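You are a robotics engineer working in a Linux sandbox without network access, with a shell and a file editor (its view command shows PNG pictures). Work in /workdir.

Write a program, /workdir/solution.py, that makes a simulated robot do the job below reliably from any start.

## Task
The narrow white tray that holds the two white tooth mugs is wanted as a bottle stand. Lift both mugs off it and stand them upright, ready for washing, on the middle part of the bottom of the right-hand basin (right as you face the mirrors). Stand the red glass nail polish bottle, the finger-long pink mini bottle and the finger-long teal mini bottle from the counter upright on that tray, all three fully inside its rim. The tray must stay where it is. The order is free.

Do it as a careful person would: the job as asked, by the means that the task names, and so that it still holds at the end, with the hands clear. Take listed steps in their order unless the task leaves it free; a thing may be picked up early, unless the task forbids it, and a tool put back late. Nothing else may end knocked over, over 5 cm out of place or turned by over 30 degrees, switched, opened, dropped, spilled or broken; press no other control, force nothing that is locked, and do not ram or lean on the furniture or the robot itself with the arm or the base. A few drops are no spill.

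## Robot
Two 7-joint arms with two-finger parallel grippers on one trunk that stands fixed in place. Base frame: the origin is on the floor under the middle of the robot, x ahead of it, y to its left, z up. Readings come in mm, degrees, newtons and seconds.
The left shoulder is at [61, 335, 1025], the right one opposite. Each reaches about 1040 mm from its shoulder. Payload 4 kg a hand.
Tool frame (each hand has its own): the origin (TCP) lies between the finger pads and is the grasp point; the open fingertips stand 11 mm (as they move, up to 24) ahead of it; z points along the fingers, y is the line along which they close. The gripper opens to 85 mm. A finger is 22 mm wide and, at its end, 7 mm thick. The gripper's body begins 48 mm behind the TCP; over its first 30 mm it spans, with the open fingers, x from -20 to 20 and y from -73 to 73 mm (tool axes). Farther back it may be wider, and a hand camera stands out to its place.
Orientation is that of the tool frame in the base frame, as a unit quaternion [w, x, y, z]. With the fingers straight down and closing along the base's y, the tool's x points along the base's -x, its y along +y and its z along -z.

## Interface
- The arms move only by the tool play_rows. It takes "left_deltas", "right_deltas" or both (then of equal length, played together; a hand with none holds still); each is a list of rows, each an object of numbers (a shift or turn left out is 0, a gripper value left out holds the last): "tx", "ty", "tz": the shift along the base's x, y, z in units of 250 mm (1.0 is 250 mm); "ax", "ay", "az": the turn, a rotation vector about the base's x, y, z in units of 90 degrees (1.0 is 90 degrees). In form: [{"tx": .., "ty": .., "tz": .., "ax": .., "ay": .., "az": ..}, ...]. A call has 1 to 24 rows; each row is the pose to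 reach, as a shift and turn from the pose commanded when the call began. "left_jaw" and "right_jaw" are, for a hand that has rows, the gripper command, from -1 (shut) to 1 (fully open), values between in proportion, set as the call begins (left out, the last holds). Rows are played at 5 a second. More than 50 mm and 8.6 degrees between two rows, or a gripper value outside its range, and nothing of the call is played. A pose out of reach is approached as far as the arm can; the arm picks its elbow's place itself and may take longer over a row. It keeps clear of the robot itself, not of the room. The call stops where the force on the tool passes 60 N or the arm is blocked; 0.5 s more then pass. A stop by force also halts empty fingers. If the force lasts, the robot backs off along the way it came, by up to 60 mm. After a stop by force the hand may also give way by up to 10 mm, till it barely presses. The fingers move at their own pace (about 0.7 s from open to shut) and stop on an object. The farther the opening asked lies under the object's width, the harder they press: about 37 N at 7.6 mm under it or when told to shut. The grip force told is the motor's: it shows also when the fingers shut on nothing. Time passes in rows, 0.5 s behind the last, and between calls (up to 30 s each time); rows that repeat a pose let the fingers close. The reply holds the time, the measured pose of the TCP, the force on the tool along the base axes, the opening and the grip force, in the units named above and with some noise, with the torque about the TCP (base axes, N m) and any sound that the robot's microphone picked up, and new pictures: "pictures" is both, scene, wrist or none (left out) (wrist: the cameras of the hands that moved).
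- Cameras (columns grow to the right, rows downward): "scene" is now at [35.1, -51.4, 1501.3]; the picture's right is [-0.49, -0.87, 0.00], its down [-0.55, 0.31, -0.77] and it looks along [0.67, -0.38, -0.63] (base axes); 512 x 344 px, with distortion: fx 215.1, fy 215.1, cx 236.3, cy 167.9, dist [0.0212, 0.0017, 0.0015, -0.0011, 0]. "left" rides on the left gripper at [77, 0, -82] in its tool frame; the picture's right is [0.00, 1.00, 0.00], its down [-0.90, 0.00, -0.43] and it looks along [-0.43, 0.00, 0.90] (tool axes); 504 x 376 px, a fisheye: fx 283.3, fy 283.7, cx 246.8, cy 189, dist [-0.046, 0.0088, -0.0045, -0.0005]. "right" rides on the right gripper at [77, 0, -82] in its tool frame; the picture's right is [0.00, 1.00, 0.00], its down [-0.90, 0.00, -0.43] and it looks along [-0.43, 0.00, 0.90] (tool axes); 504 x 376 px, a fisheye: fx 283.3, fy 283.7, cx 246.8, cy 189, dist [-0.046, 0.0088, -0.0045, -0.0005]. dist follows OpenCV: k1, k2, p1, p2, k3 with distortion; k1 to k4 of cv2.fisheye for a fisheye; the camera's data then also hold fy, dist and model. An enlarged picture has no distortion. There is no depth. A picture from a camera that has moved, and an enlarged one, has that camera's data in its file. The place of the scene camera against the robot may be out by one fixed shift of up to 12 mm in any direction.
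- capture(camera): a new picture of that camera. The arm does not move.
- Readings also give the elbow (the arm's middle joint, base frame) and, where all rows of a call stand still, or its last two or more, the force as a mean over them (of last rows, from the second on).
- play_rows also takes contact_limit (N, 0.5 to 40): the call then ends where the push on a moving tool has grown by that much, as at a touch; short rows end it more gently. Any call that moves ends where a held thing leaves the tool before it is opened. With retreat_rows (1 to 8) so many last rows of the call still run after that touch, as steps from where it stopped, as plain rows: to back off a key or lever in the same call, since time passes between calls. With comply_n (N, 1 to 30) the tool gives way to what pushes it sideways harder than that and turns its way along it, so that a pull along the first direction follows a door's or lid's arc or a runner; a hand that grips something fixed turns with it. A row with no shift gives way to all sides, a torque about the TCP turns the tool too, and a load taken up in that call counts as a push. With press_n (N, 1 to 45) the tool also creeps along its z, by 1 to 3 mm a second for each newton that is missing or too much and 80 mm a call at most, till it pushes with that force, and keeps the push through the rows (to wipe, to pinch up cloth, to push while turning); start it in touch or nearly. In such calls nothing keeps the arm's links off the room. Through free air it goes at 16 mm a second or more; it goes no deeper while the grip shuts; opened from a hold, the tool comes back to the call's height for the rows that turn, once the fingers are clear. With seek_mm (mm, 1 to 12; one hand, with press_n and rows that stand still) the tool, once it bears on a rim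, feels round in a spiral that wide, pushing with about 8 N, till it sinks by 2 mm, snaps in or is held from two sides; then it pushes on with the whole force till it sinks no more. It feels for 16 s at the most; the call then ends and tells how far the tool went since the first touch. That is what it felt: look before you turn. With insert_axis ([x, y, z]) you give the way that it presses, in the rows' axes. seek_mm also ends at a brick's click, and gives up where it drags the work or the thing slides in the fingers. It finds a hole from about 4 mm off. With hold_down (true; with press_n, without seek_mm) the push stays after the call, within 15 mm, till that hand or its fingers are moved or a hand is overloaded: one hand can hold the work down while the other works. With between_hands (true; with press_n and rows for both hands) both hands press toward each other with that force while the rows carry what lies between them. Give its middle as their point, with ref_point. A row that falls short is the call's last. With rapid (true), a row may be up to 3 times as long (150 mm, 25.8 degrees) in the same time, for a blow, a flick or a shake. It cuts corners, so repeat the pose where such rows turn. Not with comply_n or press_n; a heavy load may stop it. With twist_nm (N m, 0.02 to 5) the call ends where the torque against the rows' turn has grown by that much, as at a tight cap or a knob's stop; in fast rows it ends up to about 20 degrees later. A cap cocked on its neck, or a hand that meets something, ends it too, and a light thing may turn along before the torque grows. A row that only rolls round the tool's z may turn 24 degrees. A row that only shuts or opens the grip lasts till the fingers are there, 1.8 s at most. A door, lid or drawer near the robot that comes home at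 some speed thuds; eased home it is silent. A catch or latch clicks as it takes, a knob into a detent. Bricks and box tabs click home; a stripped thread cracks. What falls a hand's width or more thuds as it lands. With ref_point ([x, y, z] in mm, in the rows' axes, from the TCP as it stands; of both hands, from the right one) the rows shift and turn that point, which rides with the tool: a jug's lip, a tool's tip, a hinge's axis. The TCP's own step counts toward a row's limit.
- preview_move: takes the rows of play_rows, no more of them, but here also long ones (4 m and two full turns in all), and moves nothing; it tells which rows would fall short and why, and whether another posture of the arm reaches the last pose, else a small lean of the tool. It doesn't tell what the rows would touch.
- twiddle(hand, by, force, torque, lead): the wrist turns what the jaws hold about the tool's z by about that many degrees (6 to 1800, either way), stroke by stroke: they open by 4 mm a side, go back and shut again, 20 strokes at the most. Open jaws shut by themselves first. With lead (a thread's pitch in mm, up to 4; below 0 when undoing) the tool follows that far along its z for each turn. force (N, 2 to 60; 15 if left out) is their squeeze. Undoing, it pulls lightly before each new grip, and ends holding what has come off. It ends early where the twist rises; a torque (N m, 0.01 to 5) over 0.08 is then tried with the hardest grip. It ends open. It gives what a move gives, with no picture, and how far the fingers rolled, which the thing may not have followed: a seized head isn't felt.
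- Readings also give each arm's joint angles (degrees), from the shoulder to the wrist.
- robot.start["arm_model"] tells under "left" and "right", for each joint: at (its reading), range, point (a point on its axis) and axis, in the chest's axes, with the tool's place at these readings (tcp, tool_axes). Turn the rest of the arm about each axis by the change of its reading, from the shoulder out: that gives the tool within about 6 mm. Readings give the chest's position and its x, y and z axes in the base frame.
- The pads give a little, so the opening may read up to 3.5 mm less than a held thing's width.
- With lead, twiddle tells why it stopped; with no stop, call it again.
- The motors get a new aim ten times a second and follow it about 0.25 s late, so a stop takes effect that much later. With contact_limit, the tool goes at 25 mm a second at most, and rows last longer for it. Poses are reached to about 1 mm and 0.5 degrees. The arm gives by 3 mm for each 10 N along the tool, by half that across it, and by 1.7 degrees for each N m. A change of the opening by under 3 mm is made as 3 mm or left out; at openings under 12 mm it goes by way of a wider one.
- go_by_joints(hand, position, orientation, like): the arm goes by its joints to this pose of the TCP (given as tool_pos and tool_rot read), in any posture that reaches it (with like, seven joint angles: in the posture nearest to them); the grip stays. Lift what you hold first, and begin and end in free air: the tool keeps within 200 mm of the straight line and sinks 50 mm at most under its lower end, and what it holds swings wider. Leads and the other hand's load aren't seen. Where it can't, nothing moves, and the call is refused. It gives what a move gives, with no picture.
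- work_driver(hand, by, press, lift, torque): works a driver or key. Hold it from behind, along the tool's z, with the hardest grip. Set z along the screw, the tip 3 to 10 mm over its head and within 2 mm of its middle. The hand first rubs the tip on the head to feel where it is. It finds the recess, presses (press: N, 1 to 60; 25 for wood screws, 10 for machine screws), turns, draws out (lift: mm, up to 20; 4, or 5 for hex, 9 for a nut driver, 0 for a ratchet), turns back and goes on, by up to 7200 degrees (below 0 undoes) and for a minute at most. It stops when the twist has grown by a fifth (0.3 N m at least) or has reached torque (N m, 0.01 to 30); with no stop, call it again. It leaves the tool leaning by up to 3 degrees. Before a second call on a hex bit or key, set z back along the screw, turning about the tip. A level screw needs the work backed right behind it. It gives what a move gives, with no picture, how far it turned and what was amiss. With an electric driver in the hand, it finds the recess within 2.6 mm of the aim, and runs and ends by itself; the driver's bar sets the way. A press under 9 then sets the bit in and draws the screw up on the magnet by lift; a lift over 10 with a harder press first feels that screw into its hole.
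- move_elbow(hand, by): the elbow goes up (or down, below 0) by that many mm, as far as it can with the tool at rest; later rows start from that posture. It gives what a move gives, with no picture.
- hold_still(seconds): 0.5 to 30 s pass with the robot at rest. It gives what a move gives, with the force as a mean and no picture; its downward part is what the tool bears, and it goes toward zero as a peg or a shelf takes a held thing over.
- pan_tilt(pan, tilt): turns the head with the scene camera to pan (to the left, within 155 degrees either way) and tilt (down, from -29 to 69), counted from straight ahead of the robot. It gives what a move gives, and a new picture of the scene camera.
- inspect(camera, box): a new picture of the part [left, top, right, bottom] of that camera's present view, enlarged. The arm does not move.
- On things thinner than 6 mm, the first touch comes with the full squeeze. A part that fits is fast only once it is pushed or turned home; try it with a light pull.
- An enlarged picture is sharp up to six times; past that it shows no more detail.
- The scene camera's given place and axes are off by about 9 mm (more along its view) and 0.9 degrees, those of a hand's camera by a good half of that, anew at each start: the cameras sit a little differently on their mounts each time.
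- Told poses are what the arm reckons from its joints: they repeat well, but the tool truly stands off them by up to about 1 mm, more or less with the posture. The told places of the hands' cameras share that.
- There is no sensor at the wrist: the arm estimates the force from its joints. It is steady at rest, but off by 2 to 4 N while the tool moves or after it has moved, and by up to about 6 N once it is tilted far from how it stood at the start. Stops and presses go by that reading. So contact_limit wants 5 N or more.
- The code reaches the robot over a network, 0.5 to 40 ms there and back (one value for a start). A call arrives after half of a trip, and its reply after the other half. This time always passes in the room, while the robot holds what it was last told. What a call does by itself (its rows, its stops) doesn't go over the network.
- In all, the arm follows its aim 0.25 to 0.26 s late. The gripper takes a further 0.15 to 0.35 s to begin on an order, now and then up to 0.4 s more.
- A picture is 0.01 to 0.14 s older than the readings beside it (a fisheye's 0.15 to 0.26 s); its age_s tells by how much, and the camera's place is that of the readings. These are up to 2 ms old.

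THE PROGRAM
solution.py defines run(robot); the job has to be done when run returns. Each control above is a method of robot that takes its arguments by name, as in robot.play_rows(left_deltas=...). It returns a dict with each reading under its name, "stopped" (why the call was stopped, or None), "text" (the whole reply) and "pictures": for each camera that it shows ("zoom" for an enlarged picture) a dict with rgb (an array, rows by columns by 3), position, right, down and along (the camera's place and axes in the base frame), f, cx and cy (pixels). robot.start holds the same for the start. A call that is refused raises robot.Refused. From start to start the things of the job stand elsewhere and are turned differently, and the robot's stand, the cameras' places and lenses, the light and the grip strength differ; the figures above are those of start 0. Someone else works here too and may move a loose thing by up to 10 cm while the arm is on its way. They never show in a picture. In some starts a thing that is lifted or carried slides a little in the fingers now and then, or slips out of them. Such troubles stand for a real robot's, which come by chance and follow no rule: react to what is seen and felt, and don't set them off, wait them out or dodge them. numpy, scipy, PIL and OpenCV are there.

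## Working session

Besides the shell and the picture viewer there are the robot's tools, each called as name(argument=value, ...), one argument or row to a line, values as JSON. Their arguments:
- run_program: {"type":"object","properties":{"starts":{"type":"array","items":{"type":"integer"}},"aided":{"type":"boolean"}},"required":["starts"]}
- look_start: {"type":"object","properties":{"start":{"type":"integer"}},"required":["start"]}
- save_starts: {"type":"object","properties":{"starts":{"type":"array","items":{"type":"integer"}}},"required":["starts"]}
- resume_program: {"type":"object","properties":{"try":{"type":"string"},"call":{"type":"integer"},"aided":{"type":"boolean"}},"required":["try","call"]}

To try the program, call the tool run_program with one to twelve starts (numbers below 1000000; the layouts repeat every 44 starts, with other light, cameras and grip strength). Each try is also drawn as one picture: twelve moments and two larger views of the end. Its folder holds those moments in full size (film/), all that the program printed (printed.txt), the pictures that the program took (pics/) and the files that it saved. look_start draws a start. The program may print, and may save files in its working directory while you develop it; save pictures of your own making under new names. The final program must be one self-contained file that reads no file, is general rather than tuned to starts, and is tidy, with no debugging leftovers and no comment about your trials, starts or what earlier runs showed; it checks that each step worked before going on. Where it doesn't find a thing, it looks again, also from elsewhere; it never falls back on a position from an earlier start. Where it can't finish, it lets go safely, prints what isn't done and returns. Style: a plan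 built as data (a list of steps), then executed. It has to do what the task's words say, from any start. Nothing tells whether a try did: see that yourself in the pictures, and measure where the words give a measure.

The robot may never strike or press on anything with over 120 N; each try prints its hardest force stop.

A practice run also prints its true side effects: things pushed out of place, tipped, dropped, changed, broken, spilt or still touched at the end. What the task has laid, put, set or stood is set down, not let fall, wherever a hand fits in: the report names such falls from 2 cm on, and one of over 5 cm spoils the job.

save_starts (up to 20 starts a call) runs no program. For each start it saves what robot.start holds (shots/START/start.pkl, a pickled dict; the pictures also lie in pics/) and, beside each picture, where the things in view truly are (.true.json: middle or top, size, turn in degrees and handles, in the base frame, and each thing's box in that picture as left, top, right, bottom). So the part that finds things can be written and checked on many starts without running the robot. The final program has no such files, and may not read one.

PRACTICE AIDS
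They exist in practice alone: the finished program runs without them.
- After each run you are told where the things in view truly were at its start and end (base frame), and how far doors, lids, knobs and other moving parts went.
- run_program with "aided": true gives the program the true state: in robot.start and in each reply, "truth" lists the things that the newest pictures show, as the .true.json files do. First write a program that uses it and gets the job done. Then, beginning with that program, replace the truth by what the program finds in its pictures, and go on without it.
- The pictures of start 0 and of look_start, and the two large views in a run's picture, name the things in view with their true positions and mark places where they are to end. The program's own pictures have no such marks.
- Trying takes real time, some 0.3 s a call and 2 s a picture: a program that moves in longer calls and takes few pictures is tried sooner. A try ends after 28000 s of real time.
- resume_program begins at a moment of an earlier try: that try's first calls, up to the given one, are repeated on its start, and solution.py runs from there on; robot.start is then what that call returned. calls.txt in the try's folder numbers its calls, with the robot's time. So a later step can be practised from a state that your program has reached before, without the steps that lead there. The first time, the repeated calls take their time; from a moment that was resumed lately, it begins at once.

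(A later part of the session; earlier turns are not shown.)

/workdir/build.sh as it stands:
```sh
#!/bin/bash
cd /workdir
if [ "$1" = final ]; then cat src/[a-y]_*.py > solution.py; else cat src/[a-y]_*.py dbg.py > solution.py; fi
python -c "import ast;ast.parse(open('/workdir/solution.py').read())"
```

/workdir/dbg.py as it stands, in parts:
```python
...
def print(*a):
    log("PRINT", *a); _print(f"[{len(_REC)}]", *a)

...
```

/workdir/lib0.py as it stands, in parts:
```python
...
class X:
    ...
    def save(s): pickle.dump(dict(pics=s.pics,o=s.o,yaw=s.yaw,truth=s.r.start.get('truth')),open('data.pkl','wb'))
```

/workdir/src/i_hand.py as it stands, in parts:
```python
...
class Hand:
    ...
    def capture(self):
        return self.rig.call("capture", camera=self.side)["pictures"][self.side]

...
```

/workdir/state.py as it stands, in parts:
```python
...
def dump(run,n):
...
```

```bash
cd /workdir && cat src/i_hand.py; cat src/e_space.py
```

```text
# ---------------------------------------------------------------- the hands

class Trouble(Exception):
    """A step has not worked out."""


class NoWay(Trouble):
    """A move could not be made, and nothing has moved."""


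class Snagged(Trouble):
    """Something has been gripped along with the load."""


class Rig:
    """The robot, its newest readings, and the basin's frame as seen from its base."""

    def __init__(self, robot):
        self.robot, self.readings, self.room = robot, dict(robot.start), flat_pose(0, 0)

    def call(self, control, **arguments):
        try:
            reply = getattr(self.robot, control)(**arguments)
        except self.robot.Refused as refusal:
            raise NoWay(f"{control} was refused: {refusal}") from None
        self.readings.update(reply)
        return reply


class Imprint:
    """The long, clear edges that a thing showed the hand's camera when it was gripped, as points on it (tool frame)."""

    def __init__(self, view, shape, held, tool):
        view, down, eye = view.blunted(0.1), -tool.turn[2], view.pose.place
        self.shape, self.held, self.slide = shape, held, np.zeros(3)
        self.ways = np.array([unit(down * [1, 0, 1]), unit(np.cross(down, [0, 1, 0]))])
        _, chains, sizes, _ = cv2.connectedComponentsWithStats(np.uint8(np.linalg.norm(view.thin_edges, axis=2) > 0.6))
        rows, columns = np.nonzero((chains > 0) & (sizes[chains, cv2.CC_STAT_AREA] >= 25))
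        rays = np.c_[(np.c_[columns, rows] - view.centre) / view.focal, np.ones(len(rows))] @ view.pose.turn.T
        depths = np.arange(36.0, 200.0, 2.0)
        gaps = to_thing(eye + rays[:, None] * depths[:, None], shape, held)
        least = gaps.min(1)
        depth = depths[(gaps < np.maximum(least, 0)[:, None] + 0.5).argmax(1)]
        points, fingers = eye + rays * depth[:, None], cv2.erode(view.free, np.ones((13, 13)))[rows, columns]
        on_it = np.flatnonzero(np.where(fingers > 1000, least < 2.5, (least < 0.3) & (depth < fingers - 10))
                               & (sight_gaps(furniture_field(), tool.apply(eye), tool.apply(points)) > 2))
        on_it = on_it[::1 + len(on_it) // 400]
        across = np.arctan2(*view.thin_edges[rows, columns][on_it].T[::-1]) / 2
        self.points = points[on_it]
        self.tangents = np.c_[-np.sin(across), np.cos(across), 0 * across] @ view.pose.turn.T

    @property
    def scanty(self):
        return len(self.points) < 80

    def follow(self, view):
        """The thing's pose in a later picture; it is taken to sit as before unless that clearly shows otherwise.

        It may slide (down, across, swivel) between the pads. A mug shows so few edges that its outline counts too.
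        """
        clear, faint = view.blunted(0.1), view.blunted(0.02)

        def score(slides, blur):
            turns, shifts = np.swapaxes(about_y(slides[:, 2]), 1, 2), slides[:, :2] @ self.ways
            total = clear.match(self.points @ turns + shifts[:, None], self.tangents @ turns, 1.0, blur)
            if self.shape is MUG:
                mug = Facing(faint, MUG, self.held.place @ turns + shifts, self.held.turn[:, 2] @ turns)
                total = total + mug.edge_match(blur + 1.5) - 0.1
            return total - 0.02 * np.sqrt(1 + np.square((slides - self.slide) / [4, 1, 2.5]).sum(1))

        guesses = grid(np.arange(-3, 28, 1.5), np.arange(-6, 6.1, 1.5), np.arange(-18, 19, 2))
        fits = [polish_guess(score, start, [1, 1, 1.5], (4.0, 2.5, 2.0), 80)
                for start in peaks(guesses, in_chunks(score, guesses, 4.0), [4, 4, 6], 4)]
        slide, quality = max(fits, key=lambda fit: fit[1])
        if quality > max(0.2, score(self.slide[None], 2.0)[0] + 0.04):
            self.slide = slide
        return Pose(self.slide[:2] @ self.ways, about_y(self.slide[2])) @ self.held


@dataclass
class Load:
    """What a hand holds, and where it came from."""
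    name: str
    grip: Grip
    origin: Pose
    imprint: Imprint = None

    @property
    def shape(self):
        return SHAPES[self.name]


class Hand:
    """One arm with its gripper and camera. All poses are in the basin's frame."""

    def __init__(self, rig, side):
        self.rig, self.side, self.load, self.parked = rig, side, None, False
        self.way_out = []                                  # poses that lead back into free air
        self.wide_picture = rig.readings["pictures"][side]
        self.camera = self.told_camera = self.base_pose.inverse() @ View.told_pose(self.wide_picture)

    def reading(self, name):
        return np.array(self.rig.readings[f"{self.side}_{name}"], float)

    @property
    def base_pose(self):
        return Pose(self.reading("tool_pos"), Rotation.from_quat(np.roll(self.reading("tool_rot"), -1)).as_matrix())

    @property
    def pose(self):
        return self.rig.room.inverse() @ self.base_pose

    @property
    def angles(self):
        return self.reading("joint angles")

    @property
    def width(self):
        return float(self.reading("gripper_width"))

    @property
    def force(self):
        return float(np.linalg.norm(self.reading("ft_force")))

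    @property
    def linkage(self):
        place, axes = (np.array(self.rig.readings[f"chest {name}"], float) for name in ("position", "axes"))
        return Linkage(self.side, self.rig.room.inverse() @ Pose(place, axes.T))

    # ---- moving

    def move(self, control, **arguments):
        """Make a call that moves, and see that the load is still there; returns why it was stopped, or None."""
        stopped = self.rig.call(control, **arguments)["stopped"]
        if stopped and self.load:
            self.rig.call("hold_still", seconds=1.0)
        if self.load and self.width < 0.3 * self.load.grip.width:
            name, self.load = self.load.name, None
            raise Trouble(f"the {name} has slipped out of the fingers")
        return stopped

    def settle(self):
        self.move("hold_still", seconds=0.5)

    def play(self, shifts_and_turns, **options):
        rows = [dict(zip(("tx", "ty", "tz", "ax", "ay", "az"), np.r_[shift / 250, turn / 90].tolist()))
                for shift, turn in shifts_and_turns]
        return self.move("play_rows", **{f"{self.side}_deltas": rows}, **options)

    def glide(self, pose, stride=25.0, **options):
        """Go straight to a pose; returns what kept the hand from getting there, or None."""
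        start, (distance, angle) = self.pose, self.pose.gap(pose)
        count = int(np.ceil(max(distance / stride, angle / 6, 1)))
        path = [self.rig.room @ start.toward(pose, (i + 1) / count) for i in range(count)]
        for first in range(0, count, 24):
            start = self.base_pose
            if stopped := self.play([(each.place - start.place, to_vector(each.turn @ start.turn.T))
                                     for each in path[first:first + 24]], **options):
                return stopped
        short = self.base_pose.place - path[-1].place
        if np.linalg.norm(short) < 2.5:
            return None
        self.play([(np.clip(short, -25, 25), 0 * short)])  # ease off, so that the next rows count from here
        return f"it was held back by {np.linalg.norm(short):.0f} mm"

    def go(self, pose, **options):
        """As glide, but it has to get there."""
        hindrance = self.glide(pose, **options)
        distance, angle = self.pose.gap(pose)
        if distance > 4 or angle > 3:
            raise Trouble(f"the {self.side} hand fell short: {hindrance}")

    def set_opening(self, width):
        jaw = float(np.clip(2 * width / FULL_OPENING - 1, -1, 1))
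        self.play([(0 * UP, 0 * UP)] * 4, **{f"{self.side}_jaw": jaw})

    def back_out(self):
        while self.way_out:
            self.glide(self.way_out[0])
            self.way_out.pop(0)

    def lower_and_let_go(self):
        above, opening = self.pose, self.load.grip.opening(taking=False)
        self.glide(above.shifted((COUNTER_Z - above.place[2]) * UP), stride=5.0, contact_limit=LIGHT_TOUCH)
        self.load = None
        self.set_opening(opening)
        self.glide(above)

    def swing(self, stop, splits=2):
        """Go to a stop by the joints; if that is refused, in shorter legs and at last in a straight line."""
        target = self.rig.room @ stop.pose
        try:
            stopped = self.move("go_by_joints", hand=self.side, position=target.place.tolist(),
                                orientation=np.roll(Rotation.from_matrix(target.turn).as_quat(), 1).tolist(),
                                like=stop.angles.tolist())
        except NoWay:
            if not splits:
                return self.go(stop.pose)
            angles = (self.angles + stop.angles) / 2
            for part in (Stop(Pose(*self.linkage.frames(angles)[2:]), angles), stop):
                self.swing(part, splits - 1)
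            return None
        if stopped or self.pose.gap(stop.pose)[0] > 15:
            raise Trouble(f"the {self.side} arm was held up on its way: {stopped or 'it fell short'}")
        return None

    def travel(self, goals, scene, other):
        """Go through free air to the handiest of these stops."""
        self.back_out()
        balls = loaded_balls(self.load.shape, self.load.grip) if self.load else hand_balls(self.width)
        held = self.load.grip.held if self.load else None
        router = Router(self.linkage, scene, balls, other.linkage.links(other.angles), held)
        route = router.route(Stop(self.pose, self.angles), goals) if goals else None
        if route is None:
            raise NoWay(f"there is no free way for the {self.side} arm")
        self.parked = False
        for stop in route:
            pull = self.force
            if np.abs(stop.angles - self.angles).max() < 12 and self.pose.gap(stop.pose)[0] < 60:
                self.go(stop.pose)
            else:
                self.swing(stop)
            if self.load and self.force > max(12, pull + 3):
                raise Snagged(f"something holds the {self.load.name} back")

    # ---- looking

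    def capture(self):
        return self.rig.call("capture", camera=self.side)["pictures"][self.side]

    def calibrate(self, picture):
        """See how the camera sits. The brighter of two pictures, pixel by pixel, keeps the open fingers alone dark."""
        both = {**picture, "rgb": np.maximum(picture["rgb"], self.wide_picture["rgb"])}
        self.camera = self.told_camera @ camera_error(View(both, self.told_camera), self.width)

    def view(self, points=None):
        """A picture, in the tool's frame, of all the camera sees or of the part that holds these points."""
        if points is None:
            picture = self.capture()
        else:
            wide = View(self.wide_picture, self.camera)
            pixels = wide.project(points)
            low, high = np.clip(pixels.min(0), 0, wide.size - 60), np.clip(pixels.max(0), 60, wide.size)
            reply = self.rig.call("inspect", camera=self.side, box=np.r_[low, high].round().tolist())
            picture = reply["pictures"]["zoom"]
        view = View(picture, self.camera)
        for block in finger_blocks(self.width):
            view.hide(block)
        return view

    def look(self, points=None):
        """The same in the basin's frame."""
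        view = self.view(None if points is None else self.pose.inverse().apply(points))
        view.pose = self.pose @ view.pose
        return view

    def view_load(self):
        self.settle()
        held = self.load.imprint.held if self.load.imprint else self.load.grip.held
        return self.view(box_round(held, self.load.shape, 14))

    def take_up(self, name, grip):
        """Note what the fingers have shut on, and how it looks there."""
        self.load = Load(name, grip, self.pose @ grip.held)
        self.load.imprint = Imprint(self.view_load(), self.load.shape, grip.held, self.pose)

    def follow_load(self):
        """See how the load sits in the fingers by now; returns whether it has shifted much."""
        load, before, view = self.load, self.load.grip.held, self.view_load()
        if load.imprint.scanty:
            load.imprint = Imprint(view, load.shape, before, self.pose)
        else:
            load.grip = replace(load.grip, held=load.imprint.follow(view))
        distance, angle = before.gap(load.grip.held)
        return distance > 7 or angle > 6


# ---------------------------------------------------------------- room to move in

WALL_NORMALS = np.float32(unit([(-1, 0, 0), (0, -1, 0), (1, 0, 0), (1, 1, 0), (0, 1, 0)]))
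WALL_DISTANCES = np.float32([WALL_U, 1005, 1150, 1005, 900])    # mirrors, door, shower, toilet, vacuum cleaner
FURNITURE_BOXES = (
    ((COUNTER_FRONT_U, -1200, 0), (400, 1200, COUNTER_Z)),
    ((BASIN_FRONT_U, OTHER_BASIN_V - BASIN_HALF_V, 0), (400, 1200, LEDGE_Z)),
    ((100, OTHER_BASIN_V - 160, 0), (400, 1200, 1100)),
    ((-105, BASIN_HALF_V, 0), (400, 1200, 860)),           # a rag between the basins
    ((COUNTER_FRONT_U, -1200, 0), (400, -635, 905)),       # a hair dryer and other clutter
    ((170, -1200, 0), (400, -680, 1100)),
)
FURNITURE_RODS = (
    ((170, -5, 1006), (105, -5, 1002), 12),                # the tap's spout and lever
    ((105, -5, 1002), (80, -5, 980), 12),
    ((175, -5, 1052), (132, -5, 1048), 12),
    ((200, -100, 935), (235, -335, 935), 14),              # a squeegee on the ledge
    ((220, -215, 940), (283, -225, 1105), 16),
    ((248, -596, 825), (248, -660, 825), 25),              # the dryer's plug
)
HOLLOW_PROFILES = (                                        # outward direction, then (distance, z) from foot to rim
    ((-1, 0), ((0, BOTTOM_Z), (72, BOTTOM_Z), (92, 860), (100, LEDGE_Z))),
    ((1, 0), ((100, BOTTOM_Z), (122, 860), (LEDGE_FRONT_U, LEDGE_Z))),
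    *(((0, side), ((160, BOTTOM_Z), (211, 857), (278, LEDGE_Z))) for side in (-1, 1)),
)
TOWEL_HOOK = np.array([270.0, 268.0, 1490.0])
TOWEL_HEM = np.array([[280, 160, 1113], [225, 173, 997], [193, 198, 1019], [167, 243, 1055], [192, 298, 1055],
                      [278, 311, 985], [281, 370, 1105]], float)
TOWEL_WAIST = np.array([[278, 198, 1240], [225, 193, 1240], [195, 211, 1240], [167, 236, 1240], [155, 301, 1240],
                        [241, 325, 1240], [282, 342, 1240]], float)


def to_box(points, low, high):
    outside = np.maximum(np.float32(low) - points, points - np.float32(high))
    return np.sqrt(np.square(np.maximum(outside, 0)).sum(-1)) + np.minimum(outside.max(-1), 0)


def to_rod(points, start, end, radius):
    offset, along = points - np.float32(start), np.float32(end) - np.float32(start)
    offset = offset - np.clip(offset @ along / (along @ along), 0, 1)[..., None] * along
    return np.sqrt(np.square(offset).sum(-1)) - radius


def to_cylinder(points, low, high, radius, bore=-np.inf):
    from_axis = np.hypot(points[..., 0], points[..., 1])
    radial = np.maximum(from_axis - radius, bore - from_axis)
    axial = np.maximum(low - points[..., 2], points[..., 2] - high)
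    return np.hypot(np.maximum(radial, 0), np.maximum(axial, 0)) + np.minimum(np.maximum(radial, axial), 0)


def to_walls(points):
    return (points @ WALL_NORMALS.T + WALL_DISTANCES).min(-1)


def hollow_walls():
    """The planes that bound the basin's hollow, as inward normals and offsets."""
    normals, offsets = [], []
    for outward, profile in HOLLOW_PROFILES:
        for (near, low), (far, high) in zip(profile, profile[1:]):
            normals.append(unit(np.r_[np.multiply(outward, low - high), far - near]))
            offsets.append(normals[-1] @ np.r_[np.multiply(outward, near), low])
    return np.float32(normals), np.float32(offsets)


def to_furniture(points):
    normals, offsets = hollow_walls()
    aside = to_box(points[..., :2], (BASIN_FRONT_U + 10, 10 - BASIN_HALF_V), (WALL_U, BASIN_HALF_V - 10)) - 5
    block = to_box(np.stack([aside, points[..., 2]], -1), (-900, 0), (0, LEDGE_Z - 5)) - 5
    parts = [np.maximum(block, (points @ normals.T - offsets).min(-1)), to_walls(points),
             to_cylinder(points - np.float32(PLUG), -20, 21, PLUG_RADIUS + 2),
             to_cylinder(points - np.float32(TAP), -10, 143, 25)]
    parts += [to_box(points, *box) for box in FURNITURE_BOXES] + [to_rod(points, *rod) for rod in FURNITURE_RODS]
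    for v in MIRROR_VS:
        beside = np.hypot(points[..., 1] - v, np.maximum(MIRROR_ROUND_Z - points[..., 2], 0)) - MIRROR_RADIUS
        parts.append(np.maximum(beside, MIRROR_U - points[..., 0]))
    return np.min(parts, 0)


@functools.cache
def towel_sheet():
    """Points all over the towel that hangs between the mirrors."""
    hem, waist = (np.concatenate([np.linspace(a, b, 16) for a, b in zip(ring, ring[1:])])
                  for ring in (TOWEL_HEM, TOWEL_WAIST))
    return np.concatenate([np.linspace(hem, waist, 24), np.linspace(waist, TOWEL_HOOK, 12)]).reshape(-1, 3)


class DistanceField:
    """A distance function, tabulated inside a box."""

    def __init__(self, exact, low, high, step):
        self.exact, self.low, self.step = exact, np.float32(low), step
        axes = [np.arange(a, b, step) for a, b in zip(low, high)]
        slices = [exact(np.float32(grid([u], *axes[1:]))) for u in axes[0]]
        self.table = np.reshape(slices, [len(axis) for axis in axes])

    def __call__(self, points):
        cells = (points - self.low) / self.step
        values = map_coordinates(self.table, np.moveaxis(cells, -1, 0), order=1, cval=np.nan)
        beyond = np.isnan(values)
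        if beyond.any():
            values[beyond] = self.exact(points[beyond])
        return values


@functools.cache
def furniture_field():
    return DistanceField(to_furniture, (-500, -800, 790), (310, 560, 1460), 7.0)


@functools.cache
def towel_field():
    sheet = cKDTree(towel_sheet())
    near = DistanceField(lambda points: np.minimum(sheet.query(points, distance_upper_bound=100)[0], 100),
                         (50, 60, 890), (310, 470, 1560), 7.0)
    near.exact = lambda points: 100.0
    return near


def sight_gaps(distances, eye, points):
    """How closely the line of sight to each point passes what a distance field describes."""
    return distances(np.float32(np.linspace(eye, points, 40))).min(0)


def finger_tip(width):
    """How far the fingertips stand ahead of the grasp point."""
    return np.sqrt(57.5 ** 2 - (width / 2 - 5.5) ** 2) - 33


def finger_balls(width):
    """Balls (x, y, z, radius; tool frame) that fill both fingers at this opening."""
    half, tip = width / 2, finger_tip(width)
    balls = [(x, half + 3.5, tip - back, 3.5) for x in (-7.5, 0, 7.5) for back in (3.5, 11, 19)]
    balls += [(x, half + 6.5, tip - back, 6.5) for x in (-4.5, 4.5) for back in (22, 32)]
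    balls += [(x, half + 8, tip - 44.5, 7) for x in (-12, 0, 12)]
    knuckle = np.linspace((half + 25.7, tip - 51), (30 + 0.4 * width, -85), 3)
    balls += [(x, y, z, 9) for x in (-5, 5) for y, z in knuckle]
    balls += [(x, half / 2 + 10, tip / 2 - 60, 7) for x in (-12, 12)]
    return np.float32(balls + [(x, -y, z, radius) for x, y, z, radius in balls])


def finger_blocks(width):
    """The corners of blocks (tool frame) that cover what the hand's own camera sees of it."""
    half, tip = width / 2, finger_tip(width)
    blocks = [grid([-11, 11], [half, half + 7], [tip, tip - 38]),
              grid([-7, 7], [half + 6, half + 14], [tip - 10, tip - 50]),
              np.r_[grid([-20, 20], [half + 1, half + 15], [tip - 38, tip - 48]), grid([-20, 20], [5, 20], [-85])],
              np.r_[grid([-14, 14], [half + 8, half + 34], [tip - 44, tip - 54]),
                    grid([-14, 14], [25, 40 + 0.4 * width], [-88])],
              grid([-20, 20], [0, 28], [-48, -85])]
    return blocks + [block * [1, -1, 1] for block in blocks]


BODY_BALLS = np.float32(
    [(x, y, -62, 14) for x in (-6, 6) for y in (-16, 16)]
    + [(0, y, -100, 34) for y in (-10, 10)] + [(0, 0, z, 42) for z in (-130, -160)]
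    + [(0, 0, z, 48) for z in (-195, -230, -270, -309)]
    + [(-42, y, z, 14) for y in (-10, 10) for z in (-74, -95)]
    + [(x, y, z, 15) for x in (70, 86) for y in (-12, 12) for z in (-77, -92)] + [(50, 0, -105, 20)]
    + [(60, y, -165, 24) for y in (-25, 0, 25)])


def hand_balls(*widths):
    return np.concatenate([finger_balls(width) for width in widths] + [BODY_BALLS])


def thing_balls(shape, pose):
    """Balls that line a thing's surface."""
    balls = []
    for low, high, radius in shape.solids:
        size = min(radius, 8.0)
        for height in np.linspace(low + size, high - size, max(2, round((high - low) / 18))):
            ring = circle(UP * height, radius - size, max(1, round((radius - size) / 2)))[0]
            balls.append(np.c_[pose.apply(ring), np.full(len(ring), size)])
    return np.float32(np.concatenate(balls))


def carried(balls, places, turns):
    """The balls' middles under each of many poses."""
    return balls[:, :3] @ np.swapaxes(np.float32(turns), -1, -2) + np.float32(places)[..., None, :]


def to_thing(points, shape, pose):
    local = (points - np.float32(pose.place)) @ np.float32(pose.turn)
    return np.min([to_cylinder(local, *solid, shape.bore) for solid in shape.solids], 0)


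@dataclass
class Scene:
    """What is known of the loose things."""
    things: dict = field(default_factory=dict)
    tray: Pose = None
    failures: list = field(default_factory=list)           # tool poses at which something went wrong
    impasses: list = field(default_factory=list)           # pairs of places between which no route was found
    slack: float = 0.0                                     # how much farther off the furniture is taken to be

    def moved(self, name, pose=None):
        """A copy with that thing at another pose, or taken away."""
        things = {other: place for other, place in self.things.items() if other != name}
        return replace(self, things=things if pose is None else {**things, name: pose})

    def gaps(self, points, radii):
        """For each hard thing, the least gap between it and each set of balls."""
        gaps = [furniture_field()(points) + self.slack]
        gaps += [to_thing(points, SHAPES[name], pose) for name, pose in self.things.items()]
        if self.tray is not None:
            local = (points - np.float32(self.tray.place)) @ np.float32(self.tray.turn)
            corner = np.array([TRAY_HALF_LENGTH, TRAY_HALF_WIDTH, TRAY_RIM_Z - TRAY_FLOOR_Z])
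            gaps[0] = np.minimum(gaps[0], to_box(local, -corner, corner))
        return np.array([(gap - radii).min(-1) for gap in gaps])

    def risk(self, balls, places, turns):
        """The cost of having these balls at each pose: little in free air, more in the towel, most by hard things."""
        points = carried(balls, places, turns)
        gaps, cloth = self.gaps(points, balls[:, 3]), (towel_field()(points) - balls[:, 3]).min(-1)
        hard = np.where(gaps > 1.0, 14 * np.exp(-np.maximum(gaps, 0) / 6), np.inf)
        return hard.sum(0) + np.square(np.maximum(15 - cloth, 0) / 14)
```

```bash
cd /workdir && python - <<'EOF'
from PIL import Image
d='runs/043_start2150/'
fs=['pics/224_right.png','pics/237_zoom.png','pics/241_zoom.png','pics/266_right.png','pics/271_zoom.png','pics/326_right.png','film/05_311s.png','film/07_540s.png','film/09_968s.png']
W=Image.new('RGB',(3*504,3*376))
for i,f in enumerate(fs):
    im=Image.open(d+f).convert('RGB'); im.thumbnail((504,376)); W.paste(im,((i%3)*504,(i//3)*376))
W.save('/tmp/a.png')
EOF
cat src/g_visit.py
```

```text
# ---------------------------------------------------------------- how to take and leave a thing

FULL_OPENING = 85.0
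HEADINGS = np.arange(-180.0, 180.0, 10.0)
GRIP_TILTS = (0, 15, -15, 30, -30, 38, -38, 46, -46, 54, -54, 62)
OUT = np.array([-1.0, 0.0, 0.0])
LIFT = 22.0


def upright(pose):
    return pose.turn[2, 2] > 0.97


@dataclass
class Grip:
    """A way to hold a thing: its pose in the tool frame, and the opening when shut on it."""
    held: Pose
    width: float
    play: float
    surcharge: float = 0.0

    def opening(self, taking):
        """How wide the fingers stand when they come or go."""
        return self.width + self.play * (1.0 if taking else 0.7)


def loaded_balls(shape, grip):
    """The hand with its load; the load counts as a little slimmer, since it may start out close to something."""
    return np.r_[hand_balls(grip.width), thing_balls(shape, grip.held) - np.float32([0, 0, 0, 3])]


def pinch_risk(grip, places, turns):
    """What it costs that the shutting pads may catch the towel, at each tool pose."""
    sides = np.outer([-0.5, 0.5], [grip.width, grip.opening(taking=True)]).ravel()
    swept = np.float32(grid([-11, 0, 11], sides, finger_tip(grip.width) - np.array([0, 12, 24, 36])))
    return 30 * ramp(towel_field()(carried(swept, places, turns)).min(-1), 20, 4)


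def rim_grip(tilt, side):
    """One finger inside a mug and one outside, with the pads along its slightly slanting wall."""
    depth, lean = 24.0, np.radians(tilt)
    span = 11 * (np.cos(lean) + 1 / np.cos(lean)) + depth * abs(np.tan(lean))
    inner = np.sqrt(MUG.bore ** 2 - span ** 2 / 4)
    width, turn = MUG.radius - inner, from_vector([-2.5 * side, 0, 0]) @ tool_turn(0, tilt)
    tip = np.array([np.sign(tilt) * (span / 2 - 11 * np.cos(lean)), side * (inner + width / 2 - 0.8),
                    MUG.height - depth])
    return Grip(Pose(tip - finger_tip(width) * turn[:, 2], turn).inverse(), width, 17.0, 4.0)


def low_grip(tilt):
    """The fingertips low on a mug's sides."""
    turn = tool_turn(0, tilt)
    return Grip(Pose(30 * UP - 12 * turn[:, 2], turn).inverse(), MUG.grip_width - 1, MUG.play, 2.0)


def cap_grip(shape, tilt):
    """The fingertips on a bottle's cap, reaching only a little past its axis."""
    width, turn, lean, past = 2 * shape.solids[1][2], tool_turn(0, tilt), np.radians(abs(tilt)), 8.0
    tip = np.array([np.sign(tilt) * (past - 11 * np.cos(lean)), 0,
                    shape.height - 14 + past * np.tan(lean) - 11 * np.sin(lean)])
    return Grip(Pose(tip - finger_tip(width) * turn[:, 2], turn).inverse(), width, 11.0, 9.0)


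def lying_grips(shape):
    """Grips across a thing that lies: best deep on its middle, else by the fingertips, with less play or on its cap."""
    middle = min(shape.solids[0][1] - 7, 46), 2 * shape.lying_height
    holds = [(*middle, 22.0, depth, depth / 6) for depth in (0, 8, 12, 15)] + [(*middle, 11.0, 15, 8.0)]
    holds += [((low + high) / 2, 2 * radius, 11.0, 15, 12.0) for low, high, radius in shape.solids[1:]]
    return [Grip(Pose(UP * height + side * OUT * depth, tool_turn(0, side * tilt)).inverse(), width, play, surcharge)
            for height, width, play, depth, surcharge in holds
            for tilt in (40, 50, 60, 75, 90, 110) for side in (1, -1)]


def grips_for(shape, pose):
    """The grips to choose from."""
    if not upright(pose):
        return lying_grips(shape)
    grips = [Grip(Pose(UP * shape.grip_height, tool_turn(0, tilt)).inverse(), shape.grip_width, shape.play)
             for tilt in GRIP_TILTS]
    if shape is MUG:
        grips += [low_grip(tilt) for tilt in (38, -38, 46, -46, 54, 62)]
        return grips + [rim_grip(tilt, side) for tilt in (18, -18, 27, -27, 36, -36) for side in (-1, 1)]
    return grips + [cap_grip(shape, tilt) for tilt in (8, -8, 20, -20, 32, -32, 44, -44)]


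def empty_ways(tool):
    """Paths (shifts from the grasp) by which open fingers may leave a thing."""
    back = -tool.turn[:, 2]
    firsts = [65 * unit(back + lean) for lean in (0, 2 * back * [1, 1, 0], 1.2 * UP)]
    return [np.array([first, first + then]) for first in firsts for then in (first, 90 * OUT + 20 * UP, 80 * UP)]


def loaded_ways(tool):
    """Paths by which a held thing may leave its place; all begin straight up."""
    back = -tool.turn[:, 2]
    slants = [unit(back + 2 * back * [1, 1, 0]), back, unit(OUT + back * [1, 1, 0]) + 0.3 * UP]
    slants += [about_z(aside) @ OUT + 0.4 * UP for aside in (-12, 12, 30)]
    ways = [(LIFT * UP, 125 * slant) for slant in slants]
    ways += [(60 * UP, 70 * UP), (60 * UP, 90 * back), (95 * UP, 90 * OUT + 10 * UP)]
    return [np.array([first, first + then]) for first, then in ways]


def along_ways(ways, start):
    return np.array([np.r_[np.linspace(start, first, 4), np.linspace(first, last, 8)[1:]] for first, last in ways])


def carrying_cost(linkage, starts, ends, axes, lean=0.0):
    """The joints' way with a held thing, how much more than lean its axis leans halfway, and a change of the bend."""
    halfway = np.einsum("...ij,...j->...i", linkage.frames((starts + ends) / 2)[3], axes)
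    return (joint_distance(starts, ends) + np.maximum(polar(halfway) - lean - 15, 0) / 8
            + 7 * (starts[..., 5] * ends[..., 5] < 0))


@dataclass
class Visit:
    """The tool's pose at a thing's place, with the paths and postures for coming and going."""
    cost: float
    side: str
    grip: Grip
    tool: Pose
    empty_way: np.ndarray
    loaded_way: np.ndarray
    entries: list
    exit: Stop

    def effort_from(self, linkage, angles, lean=0.0):
        ends = np.array([stop.angles for stop in self.entries])
        return carrying_cost(linkage, angles, ends, self.grip.held.turn[:, 2], lean).min()


class Site:
    """All the ways in which a hand may take a thing from one pose, or leave it there.

    Its tables run over hand, grip, heading and the wrist's bend. Their costs start out as hopeful guesses and
    are worked out one by one, as far as needed.
    """

    def __init__(self, linkages, scene, name, pose, grips, taking):
        self.linkages, self.scene, self.shape = linkages, scene.moved(name), SHAPES[name]
        self.pose, self.grips, self.taking, self.visits = pose, grips, taking, {}
        spins, tools = pose.turn @ about_z(HEADINGS), [grip.held.inverse() for grip in grips]
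        self.places = np.array([pose.place + spins @ tool.place for tool in tools])
        self.turns = np.array([spins @ tool.turn for tool in tools])
        risk = np.array([self.scene.risk(hand_balls(grip.width, grip.opening(taking)), places, turns)
                         + grip.surcharge / 2 + (pinch_risk(grip, places, turns) if taking else 0)
                         for grip, places, turns in zip(grips, self.places, self.turns)])
        risk += np.square(polar(-self.turns[..., 2]) / 70)
        for tool in scene.failures:
            if np.linalg.norm(tool.place - pose.place) < 100:
                risk += 8 * ramp((self.turns * tool.turn).sum((2, 3)), 2.7, 2.95)
        wrists = self.places - WRIST_TO_TOOL * self.turns[..., 2]
        spans = np.array([np.linalg.norm(wrists - linkage.mount.place, axis=-1) for linkage in linkages])
        self.bounds = np.where(spans < UPPER_ARM + FOREARM - 4, risk, np.inf)
        self.known = np.zeros(self.bounds.shape + (2,), bool)

    def tables(self):
        costs, postures = np.full(self.known.shape, np.inf, np.float32), np.zeros(self.known.shape + (7,), np.float32)
        for hand, linkage in enumerate(self.linkages):
            some = self.bounds[hand] < 60
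            if some.any():
                angles, strain = linkage.postures(self.places[some], self.turns[some], ELBOW_SWINGS[1::2])
                costs[hand, some] = self.bounds[hand, some][:, None] + strain.min(2)
                postures[hand, some] = np.take_along_axis(angles, strain.argmin(2)[..., None, None], 2)[:, :, 0]
        return costs, postures

    def hopes(self):
        """The table of costs; the more have been worked out, the less is hoped of the rest."""
        tried = len(self.visits)
        return self.tables[0] + np.float32(np.where(self.known, 0, 0.8 + 0.12 * tried if tried < 150 else np.inf))

    def way_costs(self, tool, shifts, balls):
        places = tool.place + shifts
        risk = self.scene.risk(balls, places, tool.turn)
        room = self.scene.gaps(carried(balls, places[:, -1], tool.turn), balls[:, 3]).min(0)
        return np.where(room > 12, 0.5 * risk.mean(1) + 0.3 * risk.max(1) + 2 * risk[:, -1], np.inf)

    def way_postures(self, linkage, tool, shifts, bend):
        """For each way and posture, the joint angles at its end and the strain along it."""
        places = tool.place + np.concatenate([0 * shifts[:, :1], shifts[:, [3, 7, 10]]], 1)
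        angles, strain = linkage.postures(places.reshape(-1, 3), np.broadcast_to(tool.turn, (4 * len(places), 3, 3)))
        angles, strain = angles[:, bend].reshape(len(places), 4, -1, 7), strain[:, bend].reshape(len(places), 4, -1)
        return angles[:, -1], strain.max(1) + np.square(np.abs(np.diff(angles, axis=1)).max((1, 3)) / 35)

    def work_out(self, hand, index, heading, bend):
        tool, grip = Pose(self.places[index, heading], self.turns[index, heading]), self.grips[index]
        ways = empty_ways(tool), loaded_ways(tool)
        shifts = along_ways(ways[0], -16 * tool.turn[:, 2]), along_ways(ways[1], LIFT * UP)
        balls = hand_balls(grip.opening(self.taking)), loaded_balls(self.shape, grip)
        costs = [self.way_costs(tool, *each) for each in zip(shifts, balls)]
        points = carried(balls[0], tool.place + shifts[0], tool.turn)
        gaps = (to_thing(points, self.shape, self.pose) - balls[0][:, 3]).min(-1)
        costs[0] += np.where(gaps.min(1) > 2, ramp(gaps[:, -1], 35, 10), np.inf) + 0.02 * np.arange(len(gaps))
        costs[1] += over_the_edge(self.pose.place + shifts[1][:, -1])
        angles, strains = zip(*(self.way_postures(self.linkages[hand], tool, each, bend) for each in shifts))
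        totals = [cost[:, None] + 0.5 * strain for cost, strain in zip(costs, strains)]
        total = totals[0].min(0) + totals[1].min(0)
        best = total.argmin()
        picks = [each[:, best].argmin() for each in totals]
        strain = np.maximum(strains[0][picks[0]], strains[1][picks[1]])
        ends = [[Stop(tool.shifted(ways[i][pick][-1]), posture, load) for posture, load in zip(angles[i][pick], strain)]
                for i, pick in enumerate(picks)]
        coming, going = ends if self.taking else ends[::-1]
        cost = self.bounds[hand, index, heading] + total[best] if strain[best] < 12 else np.inf
        entries = [stop for stop in coming if stop.strain < strain[best] + 2
                   and not (self.taking and np.abs(stop.angles - coming[best].angles).max() > 180)]
        return Visit(cost, self.linkages[hand].side, grip, tool, ways[0][picks[0]], ways[1][picks[1]], entries,
                     going[best])

    def visit(self, choice):
        if choice not in self.visits:
            self.visits[choice] = self.work_out(*choice)
            self.tables[0][choice], self.known[choice] = self.visits[choice].cost, True
        return self.visits[choice]

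    def options(self, extra=0.0):
        """Its visits, the cheapest first."""
        extra = np.zeros(self.known.shape) + extra
        while np.isfinite((totals := self.hopes() + extra).min()):
            choice = np.unravel_index(totals.argmin(), totals.shape)
            if self.known[choice]:
                extra[choice] = np.inf
                yield self.visits[choice]
            self.visit(choice)

    def options_from(self, angles):
        """The best few for one arm with one grip that comes from these joint angles."""
        linkage = self.linkages[0]
        postures, strain = linkage.postures(self.places[0], self.turns[0])
        hopes = (carrying_cost(linkage, angles, postures, self.grips[0].held.turn[:, 2]) + strain / 2).min(-1)
        return sorted(itertools.islice(self.options(hopes), 10),
                      key=lambda visit: visit.cost + visit.effort_from(linkage, angles))

    def least_bound(self):
        return self.bounds.min()

    def least_cost(self):
        return next((visit.cost for visit in self.options()), np.inf)


def carrying_guesses(source, target, lean):
    """For each pair of visits, about what it costs to carry the thing from one to the other."""
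    starts, ends = np.broadcast_arrays(source.tables[1][:, :, :, None], target.tables[1][:, :, None])
    costs = np.full(starts.shape[:-1], np.inf, np.float32)
    axes = np.array([grip.held.turn[:, 2] for grip in source.grips])
    for hand, linkage in enumerate(source.linkages):
        some = np.isfinite(source.tables[0][hand, :, :, None] + target.tables[0][hand, :, None])
        costs[hand][some] = carrying_cost(linkage, starts[hand][some], ends[hand][some], axes[some.nonzero()[0]], lean)
    return costs


def transfers(source, target, limit=np.inf):
    """Costs under limit and pairs of visits with one hand, one grip and one bend of the wrist; the cheapest first."""
    if source.least_bound() + target.least_bound() >= limit:
        return
    lean = polar(source.pose.turn[:, 2])
    way = carrying_guesses(source, target, lean)
    while (totals := source.hopes()[:, :, :, None] + target.hopes()[:, :, None] + way).min() < limit:
        choice = hand, index, first, last, bend = np.unravel_index(totals.argmin(), totals.shape)
        take, leave = (hand, index, first, bend), (hand, index, last, bend)
        if source.known[take] and target.known[leave]:
            effort = target.visit(leave).effort_from(source.linkages[hand], source.visit(take).exit.angles, lean)
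            guess, way[choice] = way[choice], effort
            if effort < guess + 1:
                way[choice] = np.inf
                yield float(totals[choice]), source.visit(take), target.visit(leave)
        elif np.isfinite(target.visit(leave).cost):
            source.visit(take)
```

View /tmp/a.png

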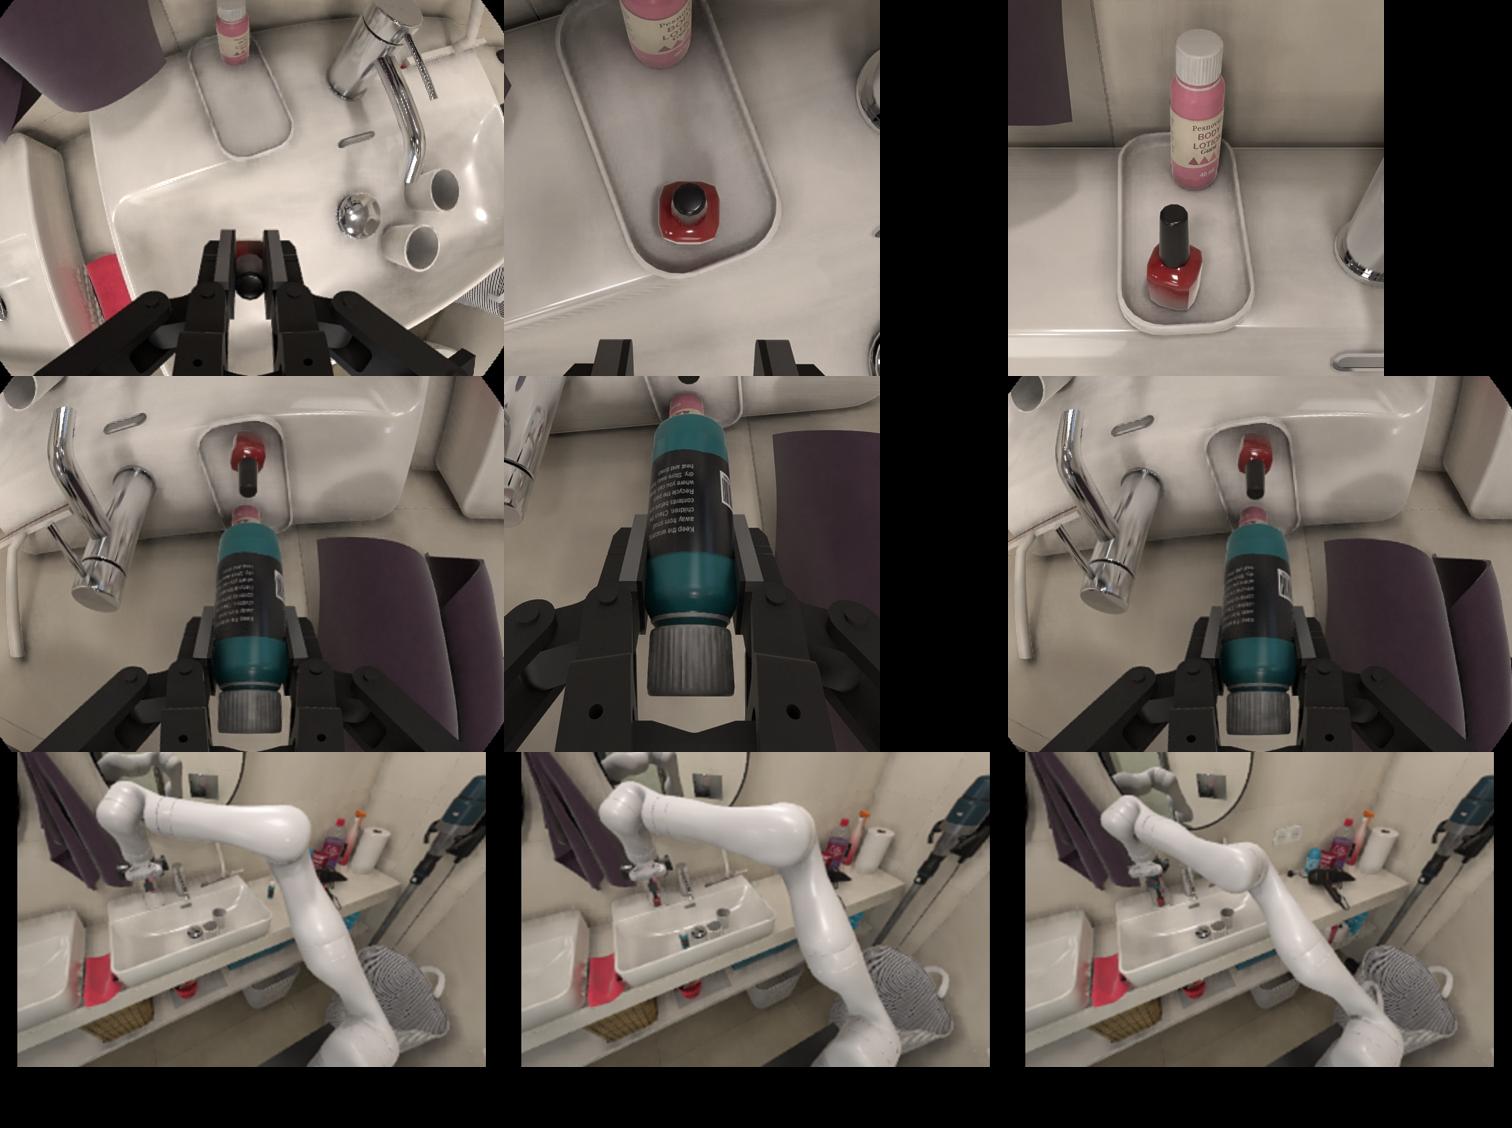

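```bash
cd /workdir && cat src/h_plan.py
```

```text
# ---------------------------------------------------------------- the plan

GOAL_HALF_U, GOAL_HALF_V = 75.0, 150.0                     # the flat middle part of the basin's bottom
MUG_SPOTS = [flat_pose(u, v, z=BOTTOM_Z) for u, v in ((30, -108), (-26, -45), (15, 105), (-20, -108), (-26, 45))]
RELAY_SPOTS = ([flat_pose(u, v, z=BOTTOM_Z) for u, v in ((-10, 65), (15, 115), (-15, 20), (-10, -65))]
               + [flat_pose(u, v, z=COUNTER_Z) for u, v in ((0, -430), (50, -520))])
LYING_SPOTS = ([flat_pose(u, v, 180, COUNTER_Z) for u, v in ((40, -440), (70, -530))]      # x: where its top points
               + [flat_pose(0, 90, 120, BOTTOM_Z), flat_pose(0, -90, -120, BOTTOM_Z)])
SLOT_PATTERNS = [tuple(zip((-1, 0, 1), across))
                 for across in ((0, 0, 0), (-1, 0, 1), (1, 0, -1), (1, -1, 1), (-1, 1, -1))]
RIM_CLEARANCE = 11.0
RELAY_SURCHARGE = 8.0


@dataclass
class Step:
    """One thing to do. A spot on the tray is given in the tray's frame, any other in the basin's."""
    action: str
    name: str = None
    spot: Pose = None
    on_tray: bool = False

    def target(self, scene):
        return scene.tray @ self.spot if self.on_tray else self.spot


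def tray_margin(tray, point):
    """How far a point lies inside the tray's rim."""
    straight = np.array([TRAY_HALF_LENGTH, TRAY_HALF_WIDTH]) - TRAY_CORNER
    beyond = np.abs(tray.inverse().apply(point)[..., :2]) - straight
    return TRAY_CORNER - TRAY_WALL - np.linalg.norm(np.maximum(beyond, 0), axis=-1) - np.minimum(beyond.max(-1), 0)


def slot_pose(shape, slot):
    """Where a bottle stands in the tray's frame; slots count from -1 to 1 along and across it."""
    reach = np.array([TRAY_HALF_LENGTH, TRAY_HALF_WIDTH]) - TRAY_WALL - RIM_CLEARANCE - shape.radius
    return flat_pose(*reach * slot)


def in_place(scene, name):
    pose, radius = scene.things.get(name), SHAPES[name].radius
    if pose is None or not upright(pose):
        return False
    if name in MUGS:
        return bool((np.abs(pose.place[:2]) + 0.9 * radius < [GOAL_HALF_U, GOAL_HALF_V]).all())
    return scene.tray is not None and tray_margin(scene.tray, pose.place) > radius


def is_free(scene, name, spot, gap=6.0):
    balls = thing_balls(SHAPES[name], spot)
    return all((to_thing(balls[:, :3], SHAPES[other], pose) - balls[:, 3]).min() > gap
               for other, pose in scene.moved(name).things.items())


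def ways_to_bring(linkages, scene, name, spot, limit=np.inf):
    """The ways to bring a thing to a spot with one hand, as costs and pairs of visits; the cheapest first."""
    pose = scene.things[name]
    barred = any(np.allclose((pose.place, spot.place), ends, atol=15) for ends in scene.impasses)
    if is_free(scene, name, spot) and not barred:
        grips = grips_for(SHAPES[name], pose)
        source, target = (Site(linkages, scene, name, at, grips, at is pose) for at in (pose, spot))
        yield from transfers(source, target, limit)


def bringing_cost(*arguments):
    return next((cost for cost, _, _ in ways_to_bring(*arguments)), np.inf)


def carry_steps(linkages, scene, name, goals):
    """The cost and steps of the best way to any of the goals: directly, or by a stop for a new grip."""
    best = (np.inf, [])
    for rank, goal in enumerate(goals):
        if best[0] > 12 * rank:
            cost = bringing_cost(linkages, scene, name, goal.target(scene)) + 12 * rank
            best = min(best, (cost, [goal]), key=lambda option: option[0])
    for goal, stop in itertools.product(goals[:2], RELAY_SPOTS):
        if best[0] > RELAY_SURCHARGE + 8 and np.linalg.norm(stop.place - scene.things[name].place) > 30:
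            cost = RELAY_SURCHARGE + bringing_cost(linkages, scene, name, stop, best[0] - RELAY_SURCHARGE)
            if cost < best[0]:
                cost += bringing_cost(linkages, scene.moved(name, stop), name, goal.target(scene), best[0] - cost)
                best = min(best, (cost, [Step("leave", name, stop), goal]), key=lambda option: option[0])
    return best[0], [step for leave in best[1] for step in (replace(leave, action="take"), leave)]


def steps_for(linkages, scene, name, goals):
    """The same, but a thing that lies may first be laid down where it is easier to stand up."""
    best, shape, pose = carry_steps(linkages, scene, name, goals), SHAPES[name], scene.things[name]
    for spot in LYING_SPOTS:
        stop = axis_pose(spot.apply([-shape.height / 2, 0, shape.lying_height]), spot.turn[:, 0])
        if not upright(pose) and not best[1] and np.isfinite(cost := bringing_cost(linkages, scene, name, stop)):
            more, steps = carry_steps(linkages, scene.moved(name, stop), name, goals)
            if steps:
                best = (RELAY_SURCHARGE + cost + more, [Step("take", name, stop), Step("leave", name, stop)] + steps)
    return best


def standing_cost(shape, spot):
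    """What speaks against a place on the tray: the towel's hem, and too little ledge under it."""
    balls = thing_balls(shape, spot)
    cloth = (towel_field()(balls[:, :3]) - balls[:, 3]).min()
    support = min(spot.place[0] - LEDGE_FRONT_U, BASIN_HALF_V - abs(spot.place[1]))
    return 14 * ramp(cloth, 12, -6) + 4 * ramp(support, 25, 5)


def tray_goals(linkages, scene, names):
    """A slot on the tray for each of these bottles, in the order in which to fill them."""
    others = functools.reduce(Scene.moved, names, scene)
    sites = {}

    def cost(option, measure):
        filled, total = others, 0.0
        for count, (name, slot) in enumerate(option):
            shape, spot = SHAPES[name], scene.tray @ slot_pose(SHAPES[name], slot)
            key = (shape.height, slot, frozenset((SHAPES[other].height, at) for other, at in option[:count]))
            if key not in sites:
                site = Site(linkages, filled, name, spot, grips_for(shape, spot), False)
                sites[key] = (site, standing_cost(shape, spot) if is_free(filled, name, spot) else np.inf)
            total += sites[key][1] + measure(sites[key][0])
            filled = filled.moved(name, spot)
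        return total

    options = [tuple(zip(order, slots)) for order in itertools.permutations(names)
               for pattern in SLOT_PATTERNS for slots in itertools.permutations(pattern, len(names))]
    best = (np.inf, ())
    for bound, option in sorted((cost(option, Site.least_bound), option) for option in options):
        if bound + 1.5 * len(names) >= best[0]:
            break
        best = min(best, (cost(option, Site.least_cost), option))
    return [Step("leave", name, slot_pose(SHAPES[name], slot), True) for name, slot in best[1]]


def room_making_steps(linkages, scene, bottles):
    """Steps that take a bottle off the tray again, so that it and these others can be set there in a better order."""
    for name in BOTTLES:
        if in_place(scene, name) and tray_goals(linkages, scene, bottles + [name]):
            if steps := carry_steps(linkages, scene, name, [Step("leave", name, spot) for spot in RELAY_SPOTS])[1]:
                return steps
    return []


def make_plan(linkages, scene):
    """The steps that are still to do, as far as they can be done from here."""
    steps = []
    while mugs := [name for name in MUGS if name in scene.things and not in_place(scene, name)]:
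        options = [steps_for(linkages, scene, name, [Step("leave", name, spot) for spot in MUG_SPOTS
                                                     if is_free(scene, name, spot)]) for name in mugs]
        more = min(options, key=lambda option: option[0])[1]
        if not more:
            return steps
        steps += more
        scene = scene.moved(more[-1].name, more[-1].spot)
    bottles = [name for name in BOTTLES if name in scene.things and not in_place(scene, name)]
    if bottles and scene.tray is not None:
        goals = tray_goals(linkages, scene, bottles)
        if not goals and (more := room_making_steps(linkages, scene, bottles)):
            return steps + more + make_plan(linkages, scene.moved(more[-1].name, more[-1].spot))
        for goal in goals:
            if more := steps_for(linkages, scene, goal.name, [goal])[1]:
                steps += [Step("look_at_tray")] + more
                scene = scene.moved(goal.name, goal.target(scene))
    return steps
```

```bash
cd /workdir && cp solution.py final_v1.py && cp -r src src_old10 && ./build.sh
```

```text
(no output)
```

run_program(
  starts=[2150],
  aided=true,
)

```text
start 2150: the program ran to its end; ended at 562 s after 318 calls; force stops 0; side effects: none; picture: runs/044_start2150/film.png
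truly, at the start (base frame, mm): tooth mug middle [857.0, -48.0, 967.0], turned -87.0 degrees; far basin top [612.0, -165.0, 827.0], turned 180.0 degrees; tooth mug middle [790.0, -52.0, 967.0], turned -87.0 degrees; nail polish middle [648.0, -701.0, 848.0], turned -20.0 degrees; mug tray middle [822.0, -50.0, 931.0], turned -87.0 degrees; mini body lotion bottle middle [699.0, -664.0, 859.0], turned -139.0 degrees; mug tray top [822.0, -50.0, 929.0], turned -87.0 degrees; mini shampoo bottle middle [727.0, -585.0, 859.0], turned 42.0 degrees; near basin pop-up plug middle [650.0, 525.0, 843.0], slid to -9.0 (shut -9.0, open 3.0); near tap lever middle [801.0, 521.0, 1051.0], turned to -0.0 degrees (shut 0.0, open 25.0)
truly, at the end (base frame, mm): tooth mug middle [586.0, -210.0, 864.0], turned 19.0 degrees; far basin top [612.0, -165.0, 827.0], turned 180.0 degrees; tooth mug middle [646.0, -277.0, 864.0], turned -123.0 degrees; nail polish middle [869.0, -57.0, 964.0], turned 93.0 degrees; mug tray middle [822.0, -50.0, 931.0], turned -87.0 degrees; mini body lotion bottle middle [823.0, -42.0, 975.0], turned -160.0 degrees; mug tray top [822.0, -50.0, 929.0], turned -87.0 degrees; mini shampoo bottle middle [777.0, -62.0, 975.0], turned 134.0 degrees
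truly, parts that move: near basin pop-up plug slides from -9 (shut) to 3 (open) mm: -9 at the start, -9 to -9 on the way, -9 at the end; near tap lever turns from 0 (shut) to 25 (open) degrees: -0 at the start, -0 to -0 on the way, -0 at the end; far tap lever turns from 0 (shut) to 25 (open) degrees: -0 at the start, -0 to -0 on the way, -0 at the end; far basin pop-up plug slides from -9 (shut) to 3 (open) mm: -9 at the start, -9 to -9 on the way, -9 at the end; mirror door turns from 0 (shut) to 100 (open) degrees: 0 at the start, 0 to 0 on the way, 0 at the end; hair dryer button slides from 0 (shut) to 2 (open) mm: -0 at the start, -0 to -0 on the way, -0 at the end; hand soap pump slides from 0 (shut) to 13 (open) mm: -0 at the start, -0 to -0 on the way, -0 at the end
[119] the nail polish has slipped out of the fingers
[318] Everything is in place.
calls 318 real 567s
```

```bash
cd /workdir && cat > solution.py <<'EOF'
import pickle
def run(robot):
    s = dict(robot.start)
    out = {"start": s}
    print(s["text"][:900])
    out["still"] = robot.hold_still(seconds=1)
    print(out["still"]["text"][:700])
    out["scene"] = robot.pan_tilt(pan=0, tilt=22)
    out["zoom"] = robot.inspect(camera="scene", box=[140, 90, 340, 290])
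    out["right"] = robot.capture(camera="right")
    pickle.dump(out, open("probe.pkl", "wb"))
EOF
sed -n 228,240p runs/043_start2150/calls.txt
```

```text
228 412.4 s inspect
229 415.2 s go_by_joints
230 418.1 s go_by_joints
231 419.1 s hold_still
232 419.2 s inspect
233 419.4 s capture
234 424.2 s play_rows
235 425.8 s hold_still
236 427.1 s play_rows
237 428.2 s hold_still
238 428.2 s inspect
239 432.8 s go_by_joints
240 433.9 s hold_still
```

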